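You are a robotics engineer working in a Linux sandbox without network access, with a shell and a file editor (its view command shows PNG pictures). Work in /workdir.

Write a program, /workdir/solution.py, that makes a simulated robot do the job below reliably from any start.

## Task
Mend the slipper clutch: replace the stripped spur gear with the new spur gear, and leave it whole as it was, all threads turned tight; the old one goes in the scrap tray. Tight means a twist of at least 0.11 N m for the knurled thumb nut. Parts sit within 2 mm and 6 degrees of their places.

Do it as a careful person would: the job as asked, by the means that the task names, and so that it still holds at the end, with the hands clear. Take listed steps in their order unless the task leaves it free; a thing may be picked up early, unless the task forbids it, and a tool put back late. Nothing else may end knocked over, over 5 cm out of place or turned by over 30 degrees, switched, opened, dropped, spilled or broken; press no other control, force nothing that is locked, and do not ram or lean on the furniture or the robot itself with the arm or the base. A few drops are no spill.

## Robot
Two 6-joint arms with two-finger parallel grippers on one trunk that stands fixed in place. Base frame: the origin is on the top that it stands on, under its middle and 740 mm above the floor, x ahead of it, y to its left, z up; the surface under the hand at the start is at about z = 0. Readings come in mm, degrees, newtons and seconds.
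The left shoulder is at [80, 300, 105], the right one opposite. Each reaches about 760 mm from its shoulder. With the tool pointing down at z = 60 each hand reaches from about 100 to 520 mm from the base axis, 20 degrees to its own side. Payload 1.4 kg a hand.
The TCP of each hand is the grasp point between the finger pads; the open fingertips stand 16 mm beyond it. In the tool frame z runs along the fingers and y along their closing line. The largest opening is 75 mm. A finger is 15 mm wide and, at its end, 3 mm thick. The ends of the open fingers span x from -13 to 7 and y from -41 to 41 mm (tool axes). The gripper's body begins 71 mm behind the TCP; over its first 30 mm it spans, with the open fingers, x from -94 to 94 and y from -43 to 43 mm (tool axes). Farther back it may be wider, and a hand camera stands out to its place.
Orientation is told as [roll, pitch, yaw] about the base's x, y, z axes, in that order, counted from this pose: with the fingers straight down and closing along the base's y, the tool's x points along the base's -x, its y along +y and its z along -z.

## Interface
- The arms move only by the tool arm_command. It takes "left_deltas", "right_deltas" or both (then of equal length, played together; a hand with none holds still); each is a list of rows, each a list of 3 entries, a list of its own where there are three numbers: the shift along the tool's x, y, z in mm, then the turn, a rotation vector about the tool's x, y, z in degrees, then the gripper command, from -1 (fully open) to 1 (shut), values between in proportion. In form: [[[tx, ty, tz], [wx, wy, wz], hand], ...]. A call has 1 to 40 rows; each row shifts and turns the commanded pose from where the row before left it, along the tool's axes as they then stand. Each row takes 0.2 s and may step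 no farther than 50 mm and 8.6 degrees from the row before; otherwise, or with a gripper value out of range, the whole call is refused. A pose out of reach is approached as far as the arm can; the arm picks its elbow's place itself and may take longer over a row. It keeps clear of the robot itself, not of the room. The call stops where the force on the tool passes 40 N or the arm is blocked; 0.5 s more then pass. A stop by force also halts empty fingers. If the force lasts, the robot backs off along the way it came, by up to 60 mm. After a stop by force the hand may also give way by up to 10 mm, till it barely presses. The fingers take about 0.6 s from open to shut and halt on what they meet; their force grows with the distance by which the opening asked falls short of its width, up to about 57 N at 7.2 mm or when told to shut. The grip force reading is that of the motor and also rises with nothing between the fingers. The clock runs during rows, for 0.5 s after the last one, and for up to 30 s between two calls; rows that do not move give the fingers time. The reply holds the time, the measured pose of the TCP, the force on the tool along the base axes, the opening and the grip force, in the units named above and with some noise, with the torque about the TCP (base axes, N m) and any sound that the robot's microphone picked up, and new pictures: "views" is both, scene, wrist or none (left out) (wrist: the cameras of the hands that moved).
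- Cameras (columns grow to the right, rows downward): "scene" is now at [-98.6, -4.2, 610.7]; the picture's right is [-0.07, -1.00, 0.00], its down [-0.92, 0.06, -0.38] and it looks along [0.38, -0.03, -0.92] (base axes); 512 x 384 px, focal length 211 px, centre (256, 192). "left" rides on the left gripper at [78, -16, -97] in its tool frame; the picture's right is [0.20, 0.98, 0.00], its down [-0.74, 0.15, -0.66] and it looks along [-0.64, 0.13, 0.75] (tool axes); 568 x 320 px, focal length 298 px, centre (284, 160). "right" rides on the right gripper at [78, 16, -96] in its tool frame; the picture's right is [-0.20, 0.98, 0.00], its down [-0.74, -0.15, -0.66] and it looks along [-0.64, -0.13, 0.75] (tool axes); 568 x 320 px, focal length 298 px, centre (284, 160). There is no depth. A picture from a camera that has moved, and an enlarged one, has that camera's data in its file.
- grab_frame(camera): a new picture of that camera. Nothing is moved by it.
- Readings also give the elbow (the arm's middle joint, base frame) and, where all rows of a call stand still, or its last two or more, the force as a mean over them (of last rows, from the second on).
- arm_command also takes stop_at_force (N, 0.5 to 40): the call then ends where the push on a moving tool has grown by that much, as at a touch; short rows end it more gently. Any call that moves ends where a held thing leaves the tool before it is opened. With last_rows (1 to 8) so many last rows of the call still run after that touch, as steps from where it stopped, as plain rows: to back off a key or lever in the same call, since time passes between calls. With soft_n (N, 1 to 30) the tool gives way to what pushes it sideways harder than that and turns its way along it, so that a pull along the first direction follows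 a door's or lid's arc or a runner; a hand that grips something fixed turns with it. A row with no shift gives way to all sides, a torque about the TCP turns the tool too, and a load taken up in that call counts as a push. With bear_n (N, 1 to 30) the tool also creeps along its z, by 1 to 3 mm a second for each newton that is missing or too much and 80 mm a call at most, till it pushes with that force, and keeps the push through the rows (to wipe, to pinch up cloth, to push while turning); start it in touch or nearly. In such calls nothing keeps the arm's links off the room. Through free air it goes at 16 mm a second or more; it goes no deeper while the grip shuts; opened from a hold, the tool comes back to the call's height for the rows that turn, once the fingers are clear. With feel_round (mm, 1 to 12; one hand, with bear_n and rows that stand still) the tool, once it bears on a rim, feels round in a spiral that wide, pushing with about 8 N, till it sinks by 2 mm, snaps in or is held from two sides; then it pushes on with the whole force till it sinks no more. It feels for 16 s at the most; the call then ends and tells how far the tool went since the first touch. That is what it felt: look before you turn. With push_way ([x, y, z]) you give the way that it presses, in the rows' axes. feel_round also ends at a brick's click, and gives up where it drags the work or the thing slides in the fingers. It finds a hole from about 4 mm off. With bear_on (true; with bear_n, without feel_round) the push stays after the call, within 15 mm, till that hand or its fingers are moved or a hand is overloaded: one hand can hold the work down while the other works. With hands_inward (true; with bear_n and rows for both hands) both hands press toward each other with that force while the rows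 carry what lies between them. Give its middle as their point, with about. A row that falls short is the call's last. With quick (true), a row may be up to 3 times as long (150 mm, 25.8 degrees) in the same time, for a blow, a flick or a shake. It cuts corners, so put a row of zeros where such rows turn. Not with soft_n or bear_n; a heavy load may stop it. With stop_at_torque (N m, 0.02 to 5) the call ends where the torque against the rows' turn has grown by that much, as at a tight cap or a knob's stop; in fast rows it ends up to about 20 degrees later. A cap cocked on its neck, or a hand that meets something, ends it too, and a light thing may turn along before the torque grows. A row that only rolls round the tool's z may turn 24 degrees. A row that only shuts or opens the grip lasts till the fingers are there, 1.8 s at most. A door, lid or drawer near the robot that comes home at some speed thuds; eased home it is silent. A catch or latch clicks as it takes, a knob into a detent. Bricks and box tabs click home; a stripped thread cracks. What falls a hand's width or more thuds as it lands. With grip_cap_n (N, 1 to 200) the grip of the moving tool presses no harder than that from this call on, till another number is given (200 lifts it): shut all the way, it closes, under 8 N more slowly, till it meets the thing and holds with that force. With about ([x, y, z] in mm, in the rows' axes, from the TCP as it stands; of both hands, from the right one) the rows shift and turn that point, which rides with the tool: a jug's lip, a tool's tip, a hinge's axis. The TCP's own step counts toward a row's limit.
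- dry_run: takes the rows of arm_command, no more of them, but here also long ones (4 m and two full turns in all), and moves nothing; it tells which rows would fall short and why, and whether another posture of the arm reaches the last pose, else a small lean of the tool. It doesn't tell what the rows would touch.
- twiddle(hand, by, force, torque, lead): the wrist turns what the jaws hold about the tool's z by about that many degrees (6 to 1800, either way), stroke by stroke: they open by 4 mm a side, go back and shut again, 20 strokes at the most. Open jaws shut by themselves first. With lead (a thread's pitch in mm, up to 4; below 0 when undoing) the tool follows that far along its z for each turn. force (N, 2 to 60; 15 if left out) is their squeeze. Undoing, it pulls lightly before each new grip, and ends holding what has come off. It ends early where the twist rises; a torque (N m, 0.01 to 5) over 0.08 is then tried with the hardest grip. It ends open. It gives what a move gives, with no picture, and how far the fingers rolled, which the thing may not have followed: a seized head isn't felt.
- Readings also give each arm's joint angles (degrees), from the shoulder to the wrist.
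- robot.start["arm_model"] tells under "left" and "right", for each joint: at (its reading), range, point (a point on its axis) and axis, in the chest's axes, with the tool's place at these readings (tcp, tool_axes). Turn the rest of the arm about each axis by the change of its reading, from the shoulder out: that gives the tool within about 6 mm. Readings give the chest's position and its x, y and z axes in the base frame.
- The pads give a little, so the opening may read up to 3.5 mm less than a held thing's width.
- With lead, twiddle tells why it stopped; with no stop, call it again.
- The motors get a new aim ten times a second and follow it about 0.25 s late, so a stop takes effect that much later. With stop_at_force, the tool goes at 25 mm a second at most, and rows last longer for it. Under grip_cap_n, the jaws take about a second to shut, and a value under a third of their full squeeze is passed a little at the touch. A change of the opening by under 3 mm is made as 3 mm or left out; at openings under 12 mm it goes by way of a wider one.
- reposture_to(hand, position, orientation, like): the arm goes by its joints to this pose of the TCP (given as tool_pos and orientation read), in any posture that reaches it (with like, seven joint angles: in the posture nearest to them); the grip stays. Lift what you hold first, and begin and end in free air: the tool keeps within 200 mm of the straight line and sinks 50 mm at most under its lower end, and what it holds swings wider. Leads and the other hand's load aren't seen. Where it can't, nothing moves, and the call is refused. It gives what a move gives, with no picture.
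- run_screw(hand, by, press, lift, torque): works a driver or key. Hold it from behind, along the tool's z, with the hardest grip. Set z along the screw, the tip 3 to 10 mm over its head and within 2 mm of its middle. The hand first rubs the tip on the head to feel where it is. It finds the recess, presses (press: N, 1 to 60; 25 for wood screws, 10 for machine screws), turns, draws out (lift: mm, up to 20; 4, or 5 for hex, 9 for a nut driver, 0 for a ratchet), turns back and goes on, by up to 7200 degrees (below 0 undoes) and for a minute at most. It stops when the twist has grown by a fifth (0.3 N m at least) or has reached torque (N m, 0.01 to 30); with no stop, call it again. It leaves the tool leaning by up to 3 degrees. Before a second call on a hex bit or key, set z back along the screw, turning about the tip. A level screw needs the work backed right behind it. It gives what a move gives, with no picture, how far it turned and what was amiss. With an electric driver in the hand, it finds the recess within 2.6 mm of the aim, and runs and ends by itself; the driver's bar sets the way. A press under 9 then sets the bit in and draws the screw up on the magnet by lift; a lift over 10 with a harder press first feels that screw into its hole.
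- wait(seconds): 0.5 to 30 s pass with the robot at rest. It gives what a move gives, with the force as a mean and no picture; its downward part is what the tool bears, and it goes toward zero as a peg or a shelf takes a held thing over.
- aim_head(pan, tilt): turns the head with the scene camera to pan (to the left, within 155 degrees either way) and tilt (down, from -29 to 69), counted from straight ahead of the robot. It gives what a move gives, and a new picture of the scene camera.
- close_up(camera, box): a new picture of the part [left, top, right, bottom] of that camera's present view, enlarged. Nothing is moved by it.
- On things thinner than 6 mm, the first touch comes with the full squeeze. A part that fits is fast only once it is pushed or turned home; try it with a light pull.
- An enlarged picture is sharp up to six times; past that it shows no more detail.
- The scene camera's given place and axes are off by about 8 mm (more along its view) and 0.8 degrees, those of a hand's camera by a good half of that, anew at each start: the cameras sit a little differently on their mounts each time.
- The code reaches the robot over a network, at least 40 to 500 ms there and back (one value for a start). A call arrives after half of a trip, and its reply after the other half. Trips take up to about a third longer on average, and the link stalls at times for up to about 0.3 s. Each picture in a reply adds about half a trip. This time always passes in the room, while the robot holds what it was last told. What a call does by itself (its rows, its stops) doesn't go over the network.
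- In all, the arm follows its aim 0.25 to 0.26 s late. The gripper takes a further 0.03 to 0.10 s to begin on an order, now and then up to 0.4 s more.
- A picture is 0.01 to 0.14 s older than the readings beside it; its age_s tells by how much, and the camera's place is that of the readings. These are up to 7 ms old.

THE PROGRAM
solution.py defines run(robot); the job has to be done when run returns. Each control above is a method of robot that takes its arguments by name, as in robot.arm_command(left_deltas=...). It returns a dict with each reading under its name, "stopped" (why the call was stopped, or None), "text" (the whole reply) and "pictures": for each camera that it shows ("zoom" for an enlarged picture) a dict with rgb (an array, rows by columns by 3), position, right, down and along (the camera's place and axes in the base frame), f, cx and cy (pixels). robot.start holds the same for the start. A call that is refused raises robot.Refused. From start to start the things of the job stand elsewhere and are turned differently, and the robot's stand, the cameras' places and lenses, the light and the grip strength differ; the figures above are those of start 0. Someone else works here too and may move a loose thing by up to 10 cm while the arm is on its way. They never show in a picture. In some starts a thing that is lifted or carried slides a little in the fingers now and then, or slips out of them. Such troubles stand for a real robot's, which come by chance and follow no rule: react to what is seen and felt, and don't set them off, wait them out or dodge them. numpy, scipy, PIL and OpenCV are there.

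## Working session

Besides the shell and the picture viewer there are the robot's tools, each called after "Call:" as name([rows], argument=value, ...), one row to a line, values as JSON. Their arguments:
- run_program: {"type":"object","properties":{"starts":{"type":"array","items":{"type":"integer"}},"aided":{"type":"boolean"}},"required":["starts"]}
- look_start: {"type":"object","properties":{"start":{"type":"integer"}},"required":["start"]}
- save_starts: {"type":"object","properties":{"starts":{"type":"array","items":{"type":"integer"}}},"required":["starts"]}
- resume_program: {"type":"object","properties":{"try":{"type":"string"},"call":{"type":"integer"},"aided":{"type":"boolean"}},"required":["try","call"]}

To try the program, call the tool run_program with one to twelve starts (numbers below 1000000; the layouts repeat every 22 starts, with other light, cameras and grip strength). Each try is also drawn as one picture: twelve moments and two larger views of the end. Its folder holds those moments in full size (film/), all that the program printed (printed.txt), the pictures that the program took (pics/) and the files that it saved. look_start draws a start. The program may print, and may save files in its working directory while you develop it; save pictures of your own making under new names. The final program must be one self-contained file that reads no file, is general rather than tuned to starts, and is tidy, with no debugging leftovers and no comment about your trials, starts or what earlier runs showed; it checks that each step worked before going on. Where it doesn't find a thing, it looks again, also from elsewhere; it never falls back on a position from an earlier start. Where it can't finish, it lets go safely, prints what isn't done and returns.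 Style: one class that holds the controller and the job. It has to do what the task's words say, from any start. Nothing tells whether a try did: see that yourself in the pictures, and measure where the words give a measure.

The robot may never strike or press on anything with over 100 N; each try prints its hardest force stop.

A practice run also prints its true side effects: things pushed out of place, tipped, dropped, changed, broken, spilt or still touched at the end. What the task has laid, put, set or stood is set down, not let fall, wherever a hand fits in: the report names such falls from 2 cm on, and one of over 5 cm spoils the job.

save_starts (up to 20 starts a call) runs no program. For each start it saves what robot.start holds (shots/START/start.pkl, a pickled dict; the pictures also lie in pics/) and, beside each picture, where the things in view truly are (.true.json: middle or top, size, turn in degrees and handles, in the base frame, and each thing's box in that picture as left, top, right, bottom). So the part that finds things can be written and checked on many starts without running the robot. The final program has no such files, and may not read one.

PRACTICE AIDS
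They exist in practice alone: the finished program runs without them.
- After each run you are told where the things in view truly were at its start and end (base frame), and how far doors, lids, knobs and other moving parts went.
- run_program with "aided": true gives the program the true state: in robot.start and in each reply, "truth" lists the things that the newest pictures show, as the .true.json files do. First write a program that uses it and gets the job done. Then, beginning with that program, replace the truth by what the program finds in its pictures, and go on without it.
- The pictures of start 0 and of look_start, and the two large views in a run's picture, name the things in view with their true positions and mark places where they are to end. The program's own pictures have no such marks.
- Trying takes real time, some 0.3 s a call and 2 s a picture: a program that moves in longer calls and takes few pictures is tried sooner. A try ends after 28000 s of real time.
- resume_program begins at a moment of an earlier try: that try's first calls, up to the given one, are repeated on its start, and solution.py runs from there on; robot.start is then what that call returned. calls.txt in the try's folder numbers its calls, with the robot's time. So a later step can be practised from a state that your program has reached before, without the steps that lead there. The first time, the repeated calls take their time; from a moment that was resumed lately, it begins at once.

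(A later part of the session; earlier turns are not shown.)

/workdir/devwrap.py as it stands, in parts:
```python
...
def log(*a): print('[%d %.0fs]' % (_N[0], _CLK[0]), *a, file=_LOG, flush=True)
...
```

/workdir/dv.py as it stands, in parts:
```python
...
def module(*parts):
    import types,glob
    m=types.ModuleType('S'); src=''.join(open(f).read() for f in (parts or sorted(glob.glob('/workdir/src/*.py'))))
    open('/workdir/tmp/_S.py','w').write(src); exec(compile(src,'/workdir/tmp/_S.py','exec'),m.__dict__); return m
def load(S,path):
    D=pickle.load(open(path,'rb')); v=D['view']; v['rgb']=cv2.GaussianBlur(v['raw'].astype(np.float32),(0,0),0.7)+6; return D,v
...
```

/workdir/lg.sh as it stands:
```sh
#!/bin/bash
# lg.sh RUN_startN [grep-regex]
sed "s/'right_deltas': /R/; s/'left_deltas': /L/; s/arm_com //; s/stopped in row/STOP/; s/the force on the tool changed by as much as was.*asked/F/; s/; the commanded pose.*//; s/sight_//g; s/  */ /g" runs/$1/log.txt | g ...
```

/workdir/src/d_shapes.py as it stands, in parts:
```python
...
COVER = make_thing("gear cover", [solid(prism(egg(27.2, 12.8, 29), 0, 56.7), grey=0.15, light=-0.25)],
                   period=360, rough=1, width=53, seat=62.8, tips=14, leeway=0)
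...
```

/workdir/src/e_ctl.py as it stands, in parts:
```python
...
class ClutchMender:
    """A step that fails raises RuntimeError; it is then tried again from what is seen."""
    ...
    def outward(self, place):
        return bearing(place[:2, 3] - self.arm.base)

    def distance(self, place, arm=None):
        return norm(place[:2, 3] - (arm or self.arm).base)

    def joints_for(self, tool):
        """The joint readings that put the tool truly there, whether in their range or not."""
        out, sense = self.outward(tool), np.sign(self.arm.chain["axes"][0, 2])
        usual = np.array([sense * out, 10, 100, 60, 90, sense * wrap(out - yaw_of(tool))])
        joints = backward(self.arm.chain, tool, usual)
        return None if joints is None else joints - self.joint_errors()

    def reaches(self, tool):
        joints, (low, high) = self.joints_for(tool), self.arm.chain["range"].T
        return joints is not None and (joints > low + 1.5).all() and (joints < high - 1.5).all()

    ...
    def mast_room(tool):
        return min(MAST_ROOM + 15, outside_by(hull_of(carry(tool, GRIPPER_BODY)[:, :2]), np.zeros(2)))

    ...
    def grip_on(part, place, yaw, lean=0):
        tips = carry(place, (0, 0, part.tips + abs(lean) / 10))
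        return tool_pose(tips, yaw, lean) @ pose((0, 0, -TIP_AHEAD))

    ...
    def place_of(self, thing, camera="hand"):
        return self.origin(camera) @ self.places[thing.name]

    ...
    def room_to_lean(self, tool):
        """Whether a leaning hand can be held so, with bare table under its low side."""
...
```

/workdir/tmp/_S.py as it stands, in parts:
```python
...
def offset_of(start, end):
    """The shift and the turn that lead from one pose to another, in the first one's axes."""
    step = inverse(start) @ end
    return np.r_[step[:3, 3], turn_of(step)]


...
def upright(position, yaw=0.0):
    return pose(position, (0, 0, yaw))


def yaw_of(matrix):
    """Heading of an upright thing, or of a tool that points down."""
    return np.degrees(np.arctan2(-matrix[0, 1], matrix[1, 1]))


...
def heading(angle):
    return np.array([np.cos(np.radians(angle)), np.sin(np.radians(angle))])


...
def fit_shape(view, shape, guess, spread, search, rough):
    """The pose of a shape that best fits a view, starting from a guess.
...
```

View /workdir/tmp/a.png

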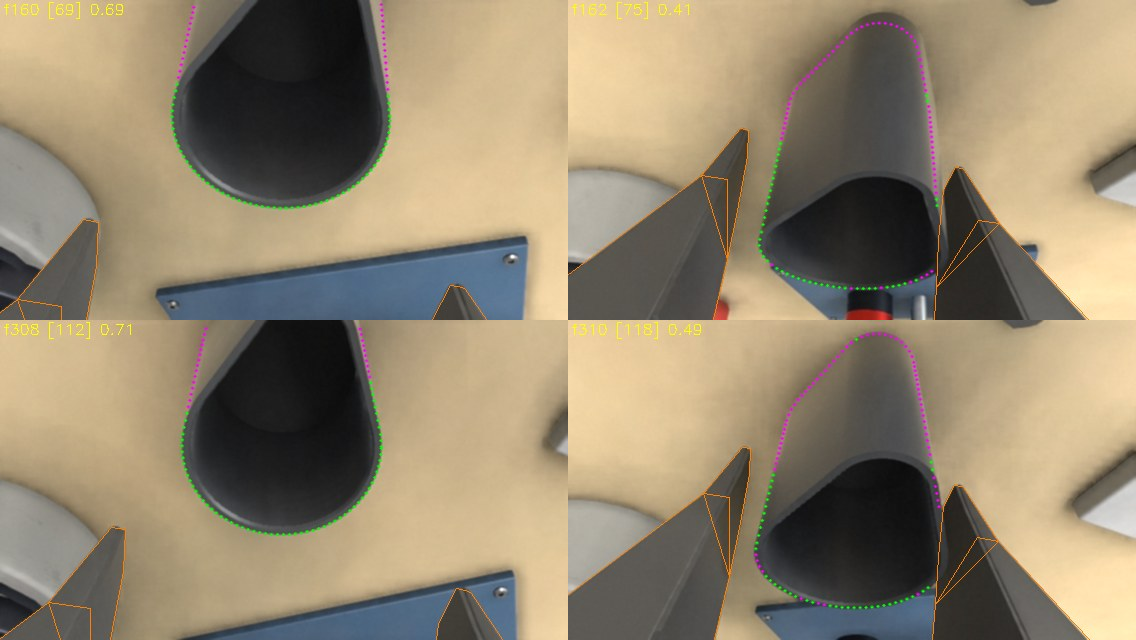

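```bash
cd /workdir && cat > tmp/sh.py <<'E'
import glob,re,sys,collections
res=collections.defaultdict(list)
for d in sorted(glob.glob('runs/0[34]*_start*')):
    if not any(d.startswith('runs/'+r) for r in sys.argv[1:]): continue
    try: L=open(d+'/log.txt').read().split('\n')
    except: continue
    part=None; last=None
    for l in L:
        m=re.search(r'>>> handle \w+ (.*)',l)
        if m: part=m.group(1)
        m=re.match(r'\[(\d+) .*\] f\d+ (\S+) share ([\d.]+)',l)
        if m and part:
            who=m.group(2).split('<')[0]; key=(part,m.group(2)); call=(d,m.group(1),key)
            if call==last: res[key][-1]=(max(res[key][-1][0],float(m.group(3))),d)
            else: res[key].append((float(m.group(3)),d))
            last=call
for k,v in sorted(res.items()):
    if k[1].startswith('seek'): continue
    v.sort(); print(k,len(v),[a for a,_ in v[:8]],'med',v[len(v)//2][0],v[0][1][5:])
E
python3 tmp/sh.py 041 040 039 038
```

```text
('gear cover', 'grasp') 12 [0.75, 0.77, 0.8, 0.8, 0.81, 0.83, 0.85, 0.85] med 0.85 041_start92
('gear cover', 'home_in') 12 [0.79, 0.82, 0.82, 0.84, 0.85, 0.88, 0.89, 0.89] med 0.89 041_start106
('gear cover', 'sight_clutch') 132 [0.77, 0.77, 0.78, 0.79, 0.79, 0.8, 0.8, 0.81] med 0.95 041_start92
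('gear cover', 'sight_fingers<calibrate') 12 [0.79, 0.79, 0.81, 0.87, 0.9, 0.91, 0.91, 0.92] med 0.91 041_start104
('gear cover', 'sight_fingers<work_with') 12 [0.8, 0.8, 0.83, 0.84, 0.85, 0.92, 0.93, 0.95] med 0.93 041_start101
('gear cover', 'sight_held<bring_over_shaft') 12 [0.8, 0.86, 0.87, 0.88, 0.92, 0.93, 0.93, 0.95] med 0.93 041_start104
('gear cover', 'sight_held<grasp') 12 [0.83, 0.88, 0.88, 0.89, 0.9, 0.91, 0.92, 0.92] med 0.92 041_start92
('gear cover', 'sight_held<lay_aside') 12 [0.82, 0.89, 0.91, 0.91, 0.92, 0.92, 0.92, 0.92] med 0.92 041_start92
('gear cover', 'sight_held<snap_on') 24 [0.66, 0.7, 0.75, 0.76, 0.78, 0.79, 0.8, 0.82] med 0.89 041_start104
('gear cover', 'sight_held<take_off') 12 [0.52, 0.87, 0.88, 0.92, 0.92, 0.92, 0.93, 0.93] med 0.93 041_start104
('gear cover', 'sight_on_shaft<let_go_on_shaft') 12 [0.93, 0.93, 0.94, 0.94, 0.95, 0.96, 0.97, 0.97] med 0.97 041_start100
('new gear', 'grasp') 13 [0.89, 0.94, 0.95, 0.95, 0.97, 0.97, 0.98, 0.98] med 0.98 041_start93
('new gear', 'home_in') 13 [0.94, 0.97, 0.97, 0.97, 0.98, 1.0, 1.0, 1.0] med 1.0 041_start96
('new gear', 'sight_clutch') 29 [0.81, 0.82, 0.82, 0.83, 0.84, 0.86, 0.86, 0.9] med 0.93 041_start100
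('new gear', 'sight_fingers<calibrate') 1 [1.0] med 1.0 041_start92
('new gear', 'sight_fingers<work_with') 1 [0.9] med 0.9 041_start92
('new gear', 'sight_held<bring_over_shaft') 12 [0.9, 0.91, 0.92, 0.92, 0.95, 0.95, 0.95, 0.95] med 0.95 041_start96
('new gear', 'sight_held<grasp') 13 [0.91, 0.92, 0.92, 0.92, 0.92, 0.93, 0.94, 0.95] med 0.94 041_start104
('new gear', 'sight_held<lay_aside') 1 [0.86] med 0.86 041_start92
('new gear', 'sight_on_shaft<let_go_on_shaft') 12 [0.91, 0.92, 0.92, 0.92, 0.92, 0.92, 0.92, 0.92] med 0.92 041_start104
('slipper plate', 'grasp') 13 [0.73, 0.76, 0.79, 0.79, 0.82, 0.87, 0.87, 0.87] med 0.87 041_start108
('slipper plate', 'home_in') 13 [0.96, 0.97, 0.97, 0.98, 0.98, 0.98, 0.98, 1.0] med 0.98 041_start105
('slipper plate', 'sight_clutch') 48 [0.82, 0.84, 0.84, 0.85, 0.85, 0.86, 0.86, 0.86] med 0.9 041_start96
('slipper plate', 'sight_held<bring_over_shaft') 12 [0.64, 0.65, 0.65, 0.66, 0.67, 0.68, 0.72, 0.74] med 0.72 041_start100
('slipper plate', 'sight_held<grasp') 13 [0.87, 0.88, 0.88, 0.89, 0.91, 0.91, 0.92, 0.93] med 0.92 041_start96
('slipper plate', 'sight_held<lay_aside') 12 [0.84, 0.85, 0.88, 0.89, 0.9, 0.91, 0.91, 0.93] med 0.91 041_start105
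('slipper plate', 'sight_held<take_off') 12 [0.52, 0.61, 0.62, 0.67, 0.7, 0.72, 0.74, 0.74] med 0.74 041_start93
('slipper plate', 'sight_on_shaft<let_go_on_shaft') 12 [0.78, 0.87, 0.88, 0.88, 0.88, 0.89, 0.89, 0.9] med 0.89 041_start96
('spring', 'grasp') 12 [0.74, 0.76, 0.79, 0.8, 0.82, 0.83, 0.85, 0.85] med 0.85 041_start105
('spring', 'home_in') 12 [0.83, 0.84, 0.87, 0.87, 0.87, 0.9, 0.9, 0.93] med 0.9 041_start104
('spring', 'sight_clutch') 48 [0.8, 0.83, 0.83, 0.85, 0.86, 0.87, 0.87, 0.87] med 0.89 041_start96
('spring', 'sight_held<bring_over_shaft') 12 [0.69, 0.75, 0.76, 0.82, 0.82, 0.85, 0.88, 0.88] med 0.88 041_start96
('spring', 'sight_held<grasp') 12 [0.88, 0.91, 0.91, 0.92, 0.94, 0.94, 0.97, 0.97] med 0.97 041_start100
('spring', 'sight_held<lay_aside') 12 [0.81, 0.92, 0.94, 0.94, 0.94, 0.97, 0.97, 1.0] med 0.97 041_start96
('spring', 'sight_held<take_off') 12 [0.7, 0.71, 0.74, 0.78, 0.8, 0.82, 0.85, 0.87] med 0.85 041_start92
('spring', 'sight_on_shaft<let_go_on_shaft') 12 [0.64, 0.67, 0.7, 0.7, 0.71, 0.72, 0.73, 0.75] med 0.73 041_start104
('stripped gear', 'home_in') 12 [0.69, 0.69, 0.83, 0.87, 0.9, 0.97, 0.97, 0.98] med 0.97 041_start104
('stripped gear', 'scrap') 24 [0.54, 0.69, 0.73, 0.73, 0.75, 0.75, 0.77, 0.79] med 0.9 041_start93
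('stripped gear', 'sight_clutch') 44 [0.73, 0.73, 0.73, 0.74, 0.76, 0.77, 0.78, 0.79] med 0.85 041_start104
('stripped gear', 'sight_fingers<calibrate') 4 [0.84, 0.89, 0.9, 0.97] med 0.9 041_start99
('stripped gear', 'sight_fingers<work_with') 4 [0.98, 0.99, 1.0, 1.0] med 1.0 041_start99
('stripped gear', 'sight_held<scrap') 12 [0.69, 0.74, 0.75, 0.76, 0.77, 0.79, 0.8, 0.81] med 0.8 041_start89
('stripped gear', 'sight_held<take_off') 12 [0.64, 0.72, 0.73, 0.74, 0.74, 0.74, 0.76, 0.77] med 0.76 041_start93
('thumb nut', 'grasp') 20 [0.63, 0.63, 0.66, 0.81, 0.85, 0.87, 0.89, 0.89] med 0.9 038_start70
('thumb nut', 'home_in') 20 [0.64, 0.88, 0.9, 0.93, 0.93, 0.93, 0.93, 0.93] med 0.95 038_start70
('thumb nut', 'lies_toppled<stand_up') 7 [0.96, 0.96, 0.98, 0.98, 0.98, 1.0, 1.0] med 0.98 041_start93
('thumb nut', 'sight_clutch') 52 [0.65, 0.69, 0.7, 0.73, 0.73, 0.74, 0.75, 0.76] med 0.9 041_start89
('thumb nut', 'sight_held<bring_over_shaft') 15 [0.91, 0.95, 0.96, 0.97, 0.98, 0.98, 0.98, 0.98] med 0.98 041_start96
('thumb nut', 'sight_held<grasp') 20 [0.96, 0.96, 0.96, 0.96, 0.98, 0.98, 0.98, 0.98] med 0.98 038_start70
('thumb nut', 'sight_held<lay_aside') 14 [0.96, 0.96, 0.96, 0.97, 0.98, 0.98, 0.98, 1.0] med 1.0 038_start70
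('thumb nut', 'sight_held<take_off') 12 [0.95, 0.95, 0.95, 0.96, 0.97, 0.97, 0.98, 0.98] med 0.98 041_start101
('thumb nut', 'sight_on_shaft<let_go_on_shaft') 13 [0.86, 0.9, 0.9, 0.9, 0.9, 0.91, 0.92, 0.92] med 0.92 038_start70
```

```bash
cd /workdir; ls runs | sed 's/_start.*//' | uniq -c | tail -30
```

```text
      1 017
      1 018
      1 019
      2 020
      2 021
      3 022
      4 023
      8 024
     12 025
     12 026
      6 027
     12 028
      1 029
      1 030
      1 031
      1 032
      1 033
      1 034
      1 035
      6 036
      1 037
      1 038
      1 039
      1 040
     12 041
     12 042
      1 043
      1 044
      1 045
      1 046
```

```bash
cd /workdir && W=200 ./lg.sh 044_start62 '>>>|!!!|<<<|TRUTH|dry_run|grip_cap' | grep -v 'every row is' | head -90; ls runs/044_start62/*.pkl | grep ck_; cat runs/044_start62/printed.txt
```

```text
[57 0s] >>> map_table
[58 96s] <<< map_table True
[58 96s] >>> recover gear cover
[59 98s] >>> seek_again gear cover
[61 101s] >>> seek gear cover
[69 101s] <<< seek [342.76 166.05 3.73 0. 0. 82.28]
[69 101s] >>> stand_up gear cover
[69 101s] >>> form_of gear cover
[79 126s] <<< form_of (360, np.float64(65.16495445401054))
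[79 126s] >>> tip gear cover
[79 126s] >>> map_table
[80 131s] <<< map_table True
[91 152s] {L6, 'grip_cap_n': 40} [354.3, 170.9, 18.2] [1.7, -0.3, 86.2] F [0.4, 0.1, 1.2] T [0.02, 0.01, 0.01] w 63.0 34.8 
[94 153s] dry_run {L28} []
[95 153s] dry_run {L29} []
[96 153s] dry_run {L26} []
[97 153s] dry_run {L26} []
[98 153s] dry_run {L27} []
[99 153s] dry_run {L22} []
[100 153s] dry_run {L23} []
[101 153s] dry_run {L21} []
[109 186s] TRUTH gear cover ([353.0, 166.0, 23.0], -8.0, 90) -> ([85.0, 110.0, 23.0], -101.0, 90)
[110 188s] >>> form_of gear cover
[121 207s] <<< form_of (360, np.float64(65.16495445401054))
[121 207s] >>> tip gear cover
[121 207s] >>> map_table
[122 212s] <<< map_table True
[134 231s] {L6, 'grip_cap_n': 40} [88.6, 115.2, 21.6] [1.6, 0.8, -7.3] F [-0.5, 0.5, 0.1] T [-0.05, -0.02, 0.02] w 63.2 34.9 
[137 233s] dry_run {L22} []
[138 233s] dry_run {L23} []
[144 254s] TRUTH gear cover ([85.0, 110.0, 23.0], -101.0, 90) -> ([300.0, 111.0, 23.0], 140.0, 90)
[145 256s] >>> form_of gear cover
[156 272s] <<< form_of (360, np.float64(65.16495445401054))
[156 272s] >>> tip gear cover
[156 272s] >>> map_table
[157 277s] <<< map_table True
[169 300s] TRUTH gear cover ([300.0, 111.0, 23.0], 140.0, 90) -> ([302.0, 110.0, 23.0], 140.0, 90)
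[169 300s] {L6, 'grip_cap_n': 40} [302.4, 116.7, 19.4] [-1.2, 0.1, -127.0] F [-0.4, -0.4, -0.2] T [0.01, 0.0, -0.01] w 63.5 35.2 
[172 302s] dry_run {L30} []
[173 302s] dry_run {L31} []
[174 302s] dry_run {L33} []
[175 302s] dry_run {L28} []
[176 302s] dry_run {L29} []
[177 302s] dry_run {L31} []
[178 302s] dry_run {L32} []
[179 302s] dry_run {L33} []
[180 302s] dry_run {L20} []
[188 333s] TRUTH gear cover ([302.0, 110.0, 23.0], 140.0, 90) -> ([81.0, 109.0, 23.0], -97.0, 90)
[189 335s] >>> form_of gear cover
[200 354s] <<< form_of (360, np.float64(65.16495445401054))
[200 354s] >>> tip gear cover
[200 354s] >>> map_table
[201 361s] <<< map_table True
[212 379s] {L6, 'grip_cap_n': 40} [86.3, 114.9, 21.6] [1.6, 0.8, -4.1] F [0.1, -0.6, -0.4] T [0.03, -0.04, 0.02] w 63.0 35.6 
[215 381s] dry_run {L21} []
[216 381s] dry_run {L21} []
[217 381s] dry_run {L22} []
[218 381s] dry_run {L23} []
[219 381s] dry_run {L23} []
[220 381s] dry_run {L24} []
[226 407s] TRUTH gear cover ([81.0, 109.0, 23.0], -97.0, 90) -> ([363.0, 136.0, 23.0], 170.0, 90)
[227 409s] !!! stand_up the gear cover will not stand up
[227 409s] !!! recover the gear cover will not stand up
[227 409s] >>> handle left gear cover
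[227 409s] >>> pick_up gear cover
[232 416s] >>> seek_again gear cover
[234 422s] >>> seek gear cover
[236 422s] <<< seek [372.75 133.2 -3.87 0. 0. 80.44]
[239 433s] >>> seek_again gear cover
[241 441s] >>> seek gear cover
[248 441s] <<< seek [368.55 133.83 -0.03 0. 0. 79.19]
[251 458s] >>> seek_again gear cover
[253 466s] >>> seek gear cover
[260 466s] <<< seek [368.61 134.21 0.03 0. 0. 79.16]
[260 466s] !!! pick_up the gear cover is not where it seemed to be
[260 466s] >>> recover gear cover
[261 479s] >>> seek_again gear cover
[263 481s] >>> seek gear cover
[270 481s] <<< seek [ 368.33 134.11 0.32 -0. -0. -100.81]
[270 481s] >>> stand_up gear cover
[270 481s] >>> form_of gear cover
[280 504s] <<< form_of (360, np.float64(65.16495445401054))
[280 504s] >>> tip gear cover
[280 504s] >>> map_table
[281 510s] <<< map_table True
[283 512s] dry_run {L20} []
[284 512s] dry_run {L30} []
[285 512s] dry_run {L33} []
[295 534s] {L6, 'grip_cap_n': 40} [363.9, 141.4, 20.0] [-1.1, 0.5, -96.7] F [0.2, -0.9, 0.5] T [0.01, 0.03, 0.01] w 63.0 35.4 
[298 535s] dry_run {L34} []
runs/044_start62/ck_121_tip.pkl
runs/044_start62/ck_156_tip.pkl
runs/044_start62/ck_200_tip.pkl
runs/044_start62/ck_227_cover.pkl
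runs/044_start62/ck_260_recover.pkl
runs/044_start62/ck_280_tip.pkl
runs/044_start62/ck_329_tip.pkl
runs/044_start62/ck_375_tip.pkl
runs/044_start62/ck_421_tip.pkl
runs/044_start62/ck_448_recover.pkl
runs/044_start62/ck_464_tip.pkl
runs/044_start62/ck_474_recover.pkl
runs/044_start62/ck_496_tip.pkl
runs/044_start62/ck_551_recover.pkl
runs/044_start62/ck_58_recover.pkl
runs/044_start62/ck_591_recover.pkl
runs/044_start62/ck_628_recover.pkl
runs/044_start62/ck_79_tip.pkl
the gear cover will not stand up
Trying again: the gear cover is not where it seemed to be
Trying again: the gear cover will not stand up
Trying again: the hand met something on its way down
Trying again: the gear cover is out of reach
Trying again: the hand met something on its way down
Trying again: the gear cover is out of reach
Giving up: the gear cover is out of reach
False
calls 667
```

```bash
cd /workdir && cat dv.py tmp/ed.py; ls runs/044_start62 | grep -v '^f[0-9]'; ls runs/044_start62/film
```

```text
# dev helpers for viewing fits
import cv2,numpy as np,pickle
def draw(S,view,shape,place,gain=None):
    im=view['rgb'][:,:,::-1]; im=cv2.convertScaleAbs(im,alpha=gain or min(2.5,130/im.mean()))
    marks=S.outline_marks(view,shape,place,6)
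    if marks:
        off,tr=S.edge_offsets(view,marks,3); at=np.vstack([m[2] for m in marks])
        for a,o,t in zip(at,off,tr): cv2.circle(im,tuple(np.round(a*16).astype(int)),14,(0,255,0) if t>0.2 and abs(o)<1.6 else (255,0,255),-1,cv2.LINE_AA,4)
    for b in shape:
        if not b['steps']: cv2.polylines(im,[np.round(S.hull_of(S.project(view,S.carry(place,b['points'])))*16).astype(np.int32)],True,(0,255,255),1,cv2.LINE_AA,4)
    for h in view['hidden']: cv2.polylines(im,[np.round(h).astype(np.int32)],True,(0,128,255),1)
    return im
def sheet(ims,cols=3,name='/workdir/tmp/a.png',scale=1):
    H=max(i.shape[0] for i in ims);W=max(i.shape[1] for i in ims); ims=[np.pad(i,((0,H-i.shape[0]),(0,W-i.shape[1]),(0,0))) for i in ims]
    while len(ims)%cols: ims.append(ims[0]*0)
    o=np.vstack([np.hstack(ims[i:i+cols]) for i in range(0,len(ims),cols)])
    cv2.imwrite(name,o if scale==1 else cv2.resize(o,None,fx=scale,fy=scale,interpolation=cv2.INTER_AREA))
def label(im,t): cv2.putText(im,str(t),(3,14),0,0.5,(0,255,255),1); return im
def module(*parts):
    import types,glob
    m=types.ModuleType('S'); src=''.join(open(f).read() for f in (parts or sorted(glob.glob('/workdir/src/*.py'))))
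    open('/workdir/tmp/_S.py','w').write(src); exec(compile(src,'/workdir/tmp/_S.py','exec'),m.__dict__); return m
def load(S,path):
    D=pickle.load(open(path,'rb')); v=D['view']; v['rgb']=cv2.GaussianBlur(v['raw'].astype(np.float32),(0,0),0.7)+6; return D,v
def circles(S,v,place,rz,k=3,box=None):
    im=v['raw'][:,:,::-1]; im=cv2.resize(cv2.convertScaleAbs(im,alpha=min(2.5,130/im.mean())),None,fx=k,fy=k,interpolation=cv2.INTER_CUBIC)
    P=[]
    for r,z in rz:
        p=(S.project(v,S.carry(place,S.disc(r,z,z)[:48]))+.5)*k-.5; P.append(p)
        for q in p: cv2.circle(im,tuple(np.round(q*16).astype(int)),20,(0,0,255),-1,cv2.LINE_AA,4)
    P=np.vstack(P); a=np.maximum(P.min(0)-25,0).astype(int); b=(P.max(0)+25).astype(int); return im[a[1]:b[1],a[0]:b[0]]
def load(p):
    global s,P
    P=p; s=open(p).read()
def save(): open(P,'w').write(s)
def rep(a,b,n=1):
    global s
    assert s.count(a)==n,(s.count(a),a)
    s=s.replace(a,b)
def cut(a,b,new):
    global s
    i=s.index(a); j=s.index(b,i) if b else len(s); s=s[:i]+new+s[j:]
calls.txt
ck_121_tip.pkl
ck_156_tip.pkl
ck_200_tip.pkl
ck_227_cover.pkl
ck_260_recover.pkl
ck_280_tip.pkl
ck_329_tip.pkl
ck_375_tip.pkl
ck_421_tip.pkl
ck_448_recover.pkl
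ck_464_tip.pkl
ck_474_recover.pkl
ck_496_tip.pkl
ck_551_recover.pkl
ck_58_recover.pkl
ck_591_recover.pkl
ck_628_recover.pkl
ck_79_tip.pkl
film
film.png
log.txt
map122.png
map157.png
map201.png
map281.png
map330.png
map376.png
map422.png
map465.png
map497.png
map58.png
map80.png
pics
printed.txt
solution.py
00_93s.png
01_113s.png
02_162s.png
03_212s.png
04_265s.png
05_325s.png
06_448s.png
07_539s.png
08_666s.png
09_760s.png
10_995s.png
11_1121s.png
```

View /workdir/runs/044_start62/map157.png

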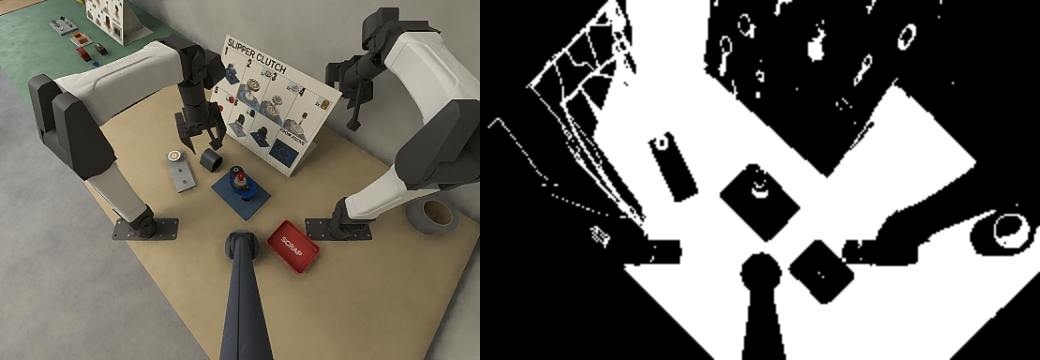

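```bash
cd /workdir && cat > tmp/off.py <<'E'
import pickle,sys,numpy as np
sys.path.insert(0,'/workdir')
import dv
S=dv.module()
def restore(path):
    class Up(pickle.Unpickler):
        def persistent_load(s,i): return getattr(S,i)
    job=S.ClutchMender.__new__(S.ClutchMender); st,_,_=Up(open(path,'rb')).load(); job.__dict__.update(st); return job
E
cat > tmp/t.py <<'E'
from off import *
np.set_printoptions(precision=1,suppress=True,linewidth=200)
job=restore('/workdir/runs/044_start62/ck_156_tip.pkl')
print(job.arm.name,job.arm.base,job.arm.chain['range'])
f=S.COVER.toppled[0]; print(f.tips,f.width,f.height,f.length)
p=job.place_of(S.COVER); print(p[:3,3],S.yaw_of(p),job.outward(p),job.distance(p))
for turn,way in [(0,-1),(180,1),(0,1),(180,-1)]:
    t=job.grip_on(f,p,S.yaw_of(p)+turn,way*37); print(turn,way,job.mast_room(t),job.reaches(t),job.joints_for(t),job.room_to_lean(t))
# reach map
for lean in (37,-37,45,-45):
  print('lean',lean)
  for r in (150,200,250,300,350,400,450):
    pl=S.upright((*(job.arm.base+r*S.heading(-20)),0))
    print(r,''.join('#' if job.reaches(job.grip_on(f,pl,-20+s,lean)) else '.' for s in range(-180,180,10)))
E
cd tmp && python3 t.py; cd ..; grep -n 'dry_run' runs/044_start62/calls.txt | sed -n 8,16p | cut -c1-300
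```

```text
left [ 60. 300.] [[-148.  173.]
 [ -88.  118.]
 [   2.  175.]
 [ -88.   88.]
 [   2.  178.]
 [-118.  118.]]
5.6000000000000005 65.16495445401054 54.41200117611072 56.7
[306.9 106.5  -2.2] -129.93220214367562 -38.08547882246048 313.64954776873356
0 -1 75 True [ 62.3  29.3 107.5  61.3 123.5 -59.1] False
180 1 75 True [ 50.6  17.6 110.6  62.  126.  107.1] False
0 1 75 True [  24.    19.2  108.5   65.    54.4 -106. ] False
180 -1 75 True [ 12.8  31.4 104.3  64.3  57.3  61. ] False
lean 37
150 ..........#################.........
200 .........##################.........
250 .........###################........
300 ........####################........
350 ........####################........
400 ........####################........
450 .........###################........
lean -37
150 .###################################
200 ...###############################..
250 ....###########.......###########...
300 ....#########...........########....
350 .....#######.............#######....
400 .....######...............#####.....
450 .....#####.................####.....
lean 45
150 ...........##############...........
200 ..........################..........
250 .........##################.........
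300 .........##################.........
350 .........###################........
400 .........###################........
450 .........###################........
lean -45
150 ..#################################.
200 ...############.......############..
250 ....#########...........#########...
300 ....########.............#######....
350 .....######...............######....
400 .....#####.................####.....
450 .....#####.................####.....
94:94 157.9 s dry_run
95:95 160.1 s dry_run
96:96 160.9 s dry_run
97:97 161.9 s dry_run
98:98 163.5 s dry_run
99:99 164.4 s dry_run
100:100 165.3 s dry_run
101:101 166.7 s dry_run
102:102 167.5 s dry_run
```

```bash
cd /workdir && cat > tmp/t.py <<'E'
import sys,glob,re; sys.path.insert(0,'/workdir')
import dv,numpy as np
np.set_printoptions(precision=2,suppress=True,linewidth=200)
S=dv.module()
def trial(path):
    D,v=dv.load(S,path); out=[]
    for steps in (dict(grey=0.15,light=-0.25),dict(grey=0.15,light=-0.15),dict(grey=0.08,light=-0.15),dict(grey=0.06,light=-0.1)):
        sh=[dict(D['shape'][0],steps=steps)]
        p,s,_=S.fit_shape(v,sh,D['guess'],D['spread'],D['search'],D['rough']); out.append((s,S.offset_of(D['place'],p)))
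    return out
for n in (160,162,163,308,310,311,458):
    print(n,[(round(s,2),o[[0,1,2,5]].round(1).tolist()) for s,o in trial('/workdir/runs/046_start77/f%03d.pkl'%n)])
R=[]
for d in sorted(glob.glob('/workdir/runs/041_*')):
    part=None
    for l in open(d+'/log.txt'):
        m=re.search(r'>>> handle \w+ (.*)',l)
        if m: part=m.group(1)
        m=re.match(r'\[(\d+) .*\] (f\d+) (grasp|home_in|sight_held<\w+|sight_on_shaft\S*) share',l)
        if m and part=='gear cover': R.append([np.r_[s,np.abs(o)] for s,o in trial(d+'/'+m.group(2)+'.pkl')])
R=np.array(R); print(R.shape); print('mean',R.mean(0)); print('max',R.max(0)); print('min',R.min(0)[:,0])
E
python3 tmp/t.py
```

```text
160 [(0.69, [0.0, 0.0, 0.0, 0.0]), (0.71, [-0.0, -0.0, -0.0, 0.8]), (0.81, [0.1, -0.0, 0.0, 1.0]), (0.85, [0.1, -0.0, 0.1, 2.0])]
162 [(0.41, [0.0, 0.0, 0.0, 0.0]), (0.5, [3.3, -0.6, 0.9, 1.2]), (0.71, [3.2, -0.6, 0.8, 1.2]), (0.74, [3.2, -0.6, 0.8, 1.2])]
163 [(0.43, [0.0, 0.0, 0.0, 0.0]), (0.48, [3.5, -0.5, 1.1, 1.4]), (0.72, [3.6, -0.5, 1.1, 1.5]), (0.75, [3.6, -0.5, 1.1, 1.5])]
308 [(0.71, [0.0, 0.0, 0.0, 0.0]), (0.71, [0.0, 0.0, 0.0, -0.1]), (0.71, [-0.0, -0.0, -0.0, 0.1]), (0.81, [-0.0, -0.0, -0.0, -0.5])]
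310 [(0.49, [0.0, 0.0, 0.0, 0.0]), (0.61, [0.0, -0.0, 0.0, 0.1]), (0.66, [0.0, -0.0, 0.0, 0.0]), (0.75, [0.1, -0.0, 0.0, 0.0])]
311 [(0.5, [0.0, 0.0, 0.0, 0.0]), (0.61, [-0.1, -0.0, -0.0, 0.4]), (0.63, [-0.1, -0.0, -0.0, 0.5]), (0.75, [-0.1, -0.1, -0.0, 0.5])]
458 [(0.47, [0.0, 0.0, 0.0, 0.0]), (0.42, [-0.6, 0.1, -1.9, -0.5]), (0.73, [0.0, -0.0, 0.0, 0.0]), (0.76, [0.1, -0.0, 0.1, 0.1])]
(185, 4, 7)
mean [[0.88 0.   0.   0.   0.   0.   0.  ]
 [0.9  0.03 0.03 0.04 0.09 0.14 0.15]
 [0.91 0.04 0.03 0.04 0.1  0.14 0.16]
 [0.91 0.04 0.03 0.05 0.09 0.13 0.15]]
max [[ 1.    0.    0.    0.    0.    0.    0.  ]
 [ 1.    2.09  1.75  2.21  5.89 14.03 10.85]
 [ 1.    2.29  1.62  2.36  6.18 11.94 11.6 ]
 [ 1.    1.69  1.46  2.24  1.93  5.31  3.98]]
min [0.13 0.19 0.13 0.22]
```

```bash
cd /workdir && cat > tmp/t.py <<'E'
import sys,glob,re; sys.path.insert(0,'/workdir')
import dv,numpy as np
np.set_printoptions(precision=2,suppress=True,linewidth=200)
S=dv.module()
R={}
for d in sorted(glob.glob('/workdir/runs/041_*')):
    for l in open(d+'/log.txt'):
        m=re.match(r'\[(\d+) .*\] (f\d+) (\S+) share',l)
        if not m: continue
        D,v=dv.load(S,d+'/'+m.group(2)+'.pkl')
        if not any(b['steps']==dict(grey=0.15,light=-0.25) for b in D['shape']): continue
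        sh=[dict(b,steps=dict(grey=0.08,light=-0.15)) if b['steps']==dict(grey=0.15,light=-0.25) else b for b in D['shape']]
        p,s,_=S.fit_shape(v,sh,D['guess'],D['spread'],D['search'],D['rough']); o=S.offset_of(D['place'],p)
        R.setdefault(m.group(3),[]).append(np.r_[D['share'],s,np.abs(o)])
        if np.abs(o).max()>0.8: print(d[-12:],m.group(2),m.group(3),round(D['share'],2),round(s,2),o)
for k,r in R.items(): r=np.array(r); print(k,len(r),r.mean(0))
E
python3 tmp/t.py
```

```text
041_start104 f019 sight_held<take_off 0.15 0.21 [-0.05 -0.   -0.11  0.92  0.81  0.18]
041_start104 f020 sight_held<take_off 0.52 0.51 [ 0.04  0.08 -0.36  0.86  0.5   0.75]
041_start104 f021 sight_held<lay_aside 0.65 0.71 [ 0.   -0.03 -0.3  -0.43  0.23  0.88]
041_start104 f114 sight_held<snap_on 0.66 0.74 [-0.08 -0.03 -0.02 -0.51  1.03 -0.81]
041_start105 f093 sight_held<bring_over_shaft 0.62 0.49 [ 0.13 -0.11  2.36 -0.6  -1.8  -0.36]
/041_start93 f138 sight_held<snap_on 0.75 0.5 [ -2.29  -1.62   0.79   6.18 -11.94  11.6 ]
seek<seek_in_scene 24 [0.78 0.78 0.   0.   0.   0.   0.   0.  ]
sight_clutch 101 [0.96 0.96 0.   0.   0.   0.   0.   0.  ]
sight_held<take_off 24 [0.87 0.88 0.02 0.01 0.03 0.1  0.08 0.09]
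sight_held<lay_aside 24 [0.91 0.93 0.03 0.04 0.04 0.15 0.11 0.17]
home_in 13 [0.86 0.95 0.04 0.04 0.06 0.01 0.02 0.08]
grasp 16 [0.78 0.87 0.04 0.02 0.04 0.01 0.01 0.03]
sight_held<grasp 24 [0.9  0.94 0.04 0.03 0.03 0.12 0.1  0.15]
sight_held<bring_over_shaft 24 [0.9  0.92 0.02 0.01 0.11 0.05 0.1  0.07]
sight_held<snap_on 48 [0.86 0.88 0.06 0.04 0.03 0.17 0.35 0.34]
sight_on_shaft<let_go_on_shaft 12 [0.96 0.96 0.   0.   0.   0.   0.   0.01]
```

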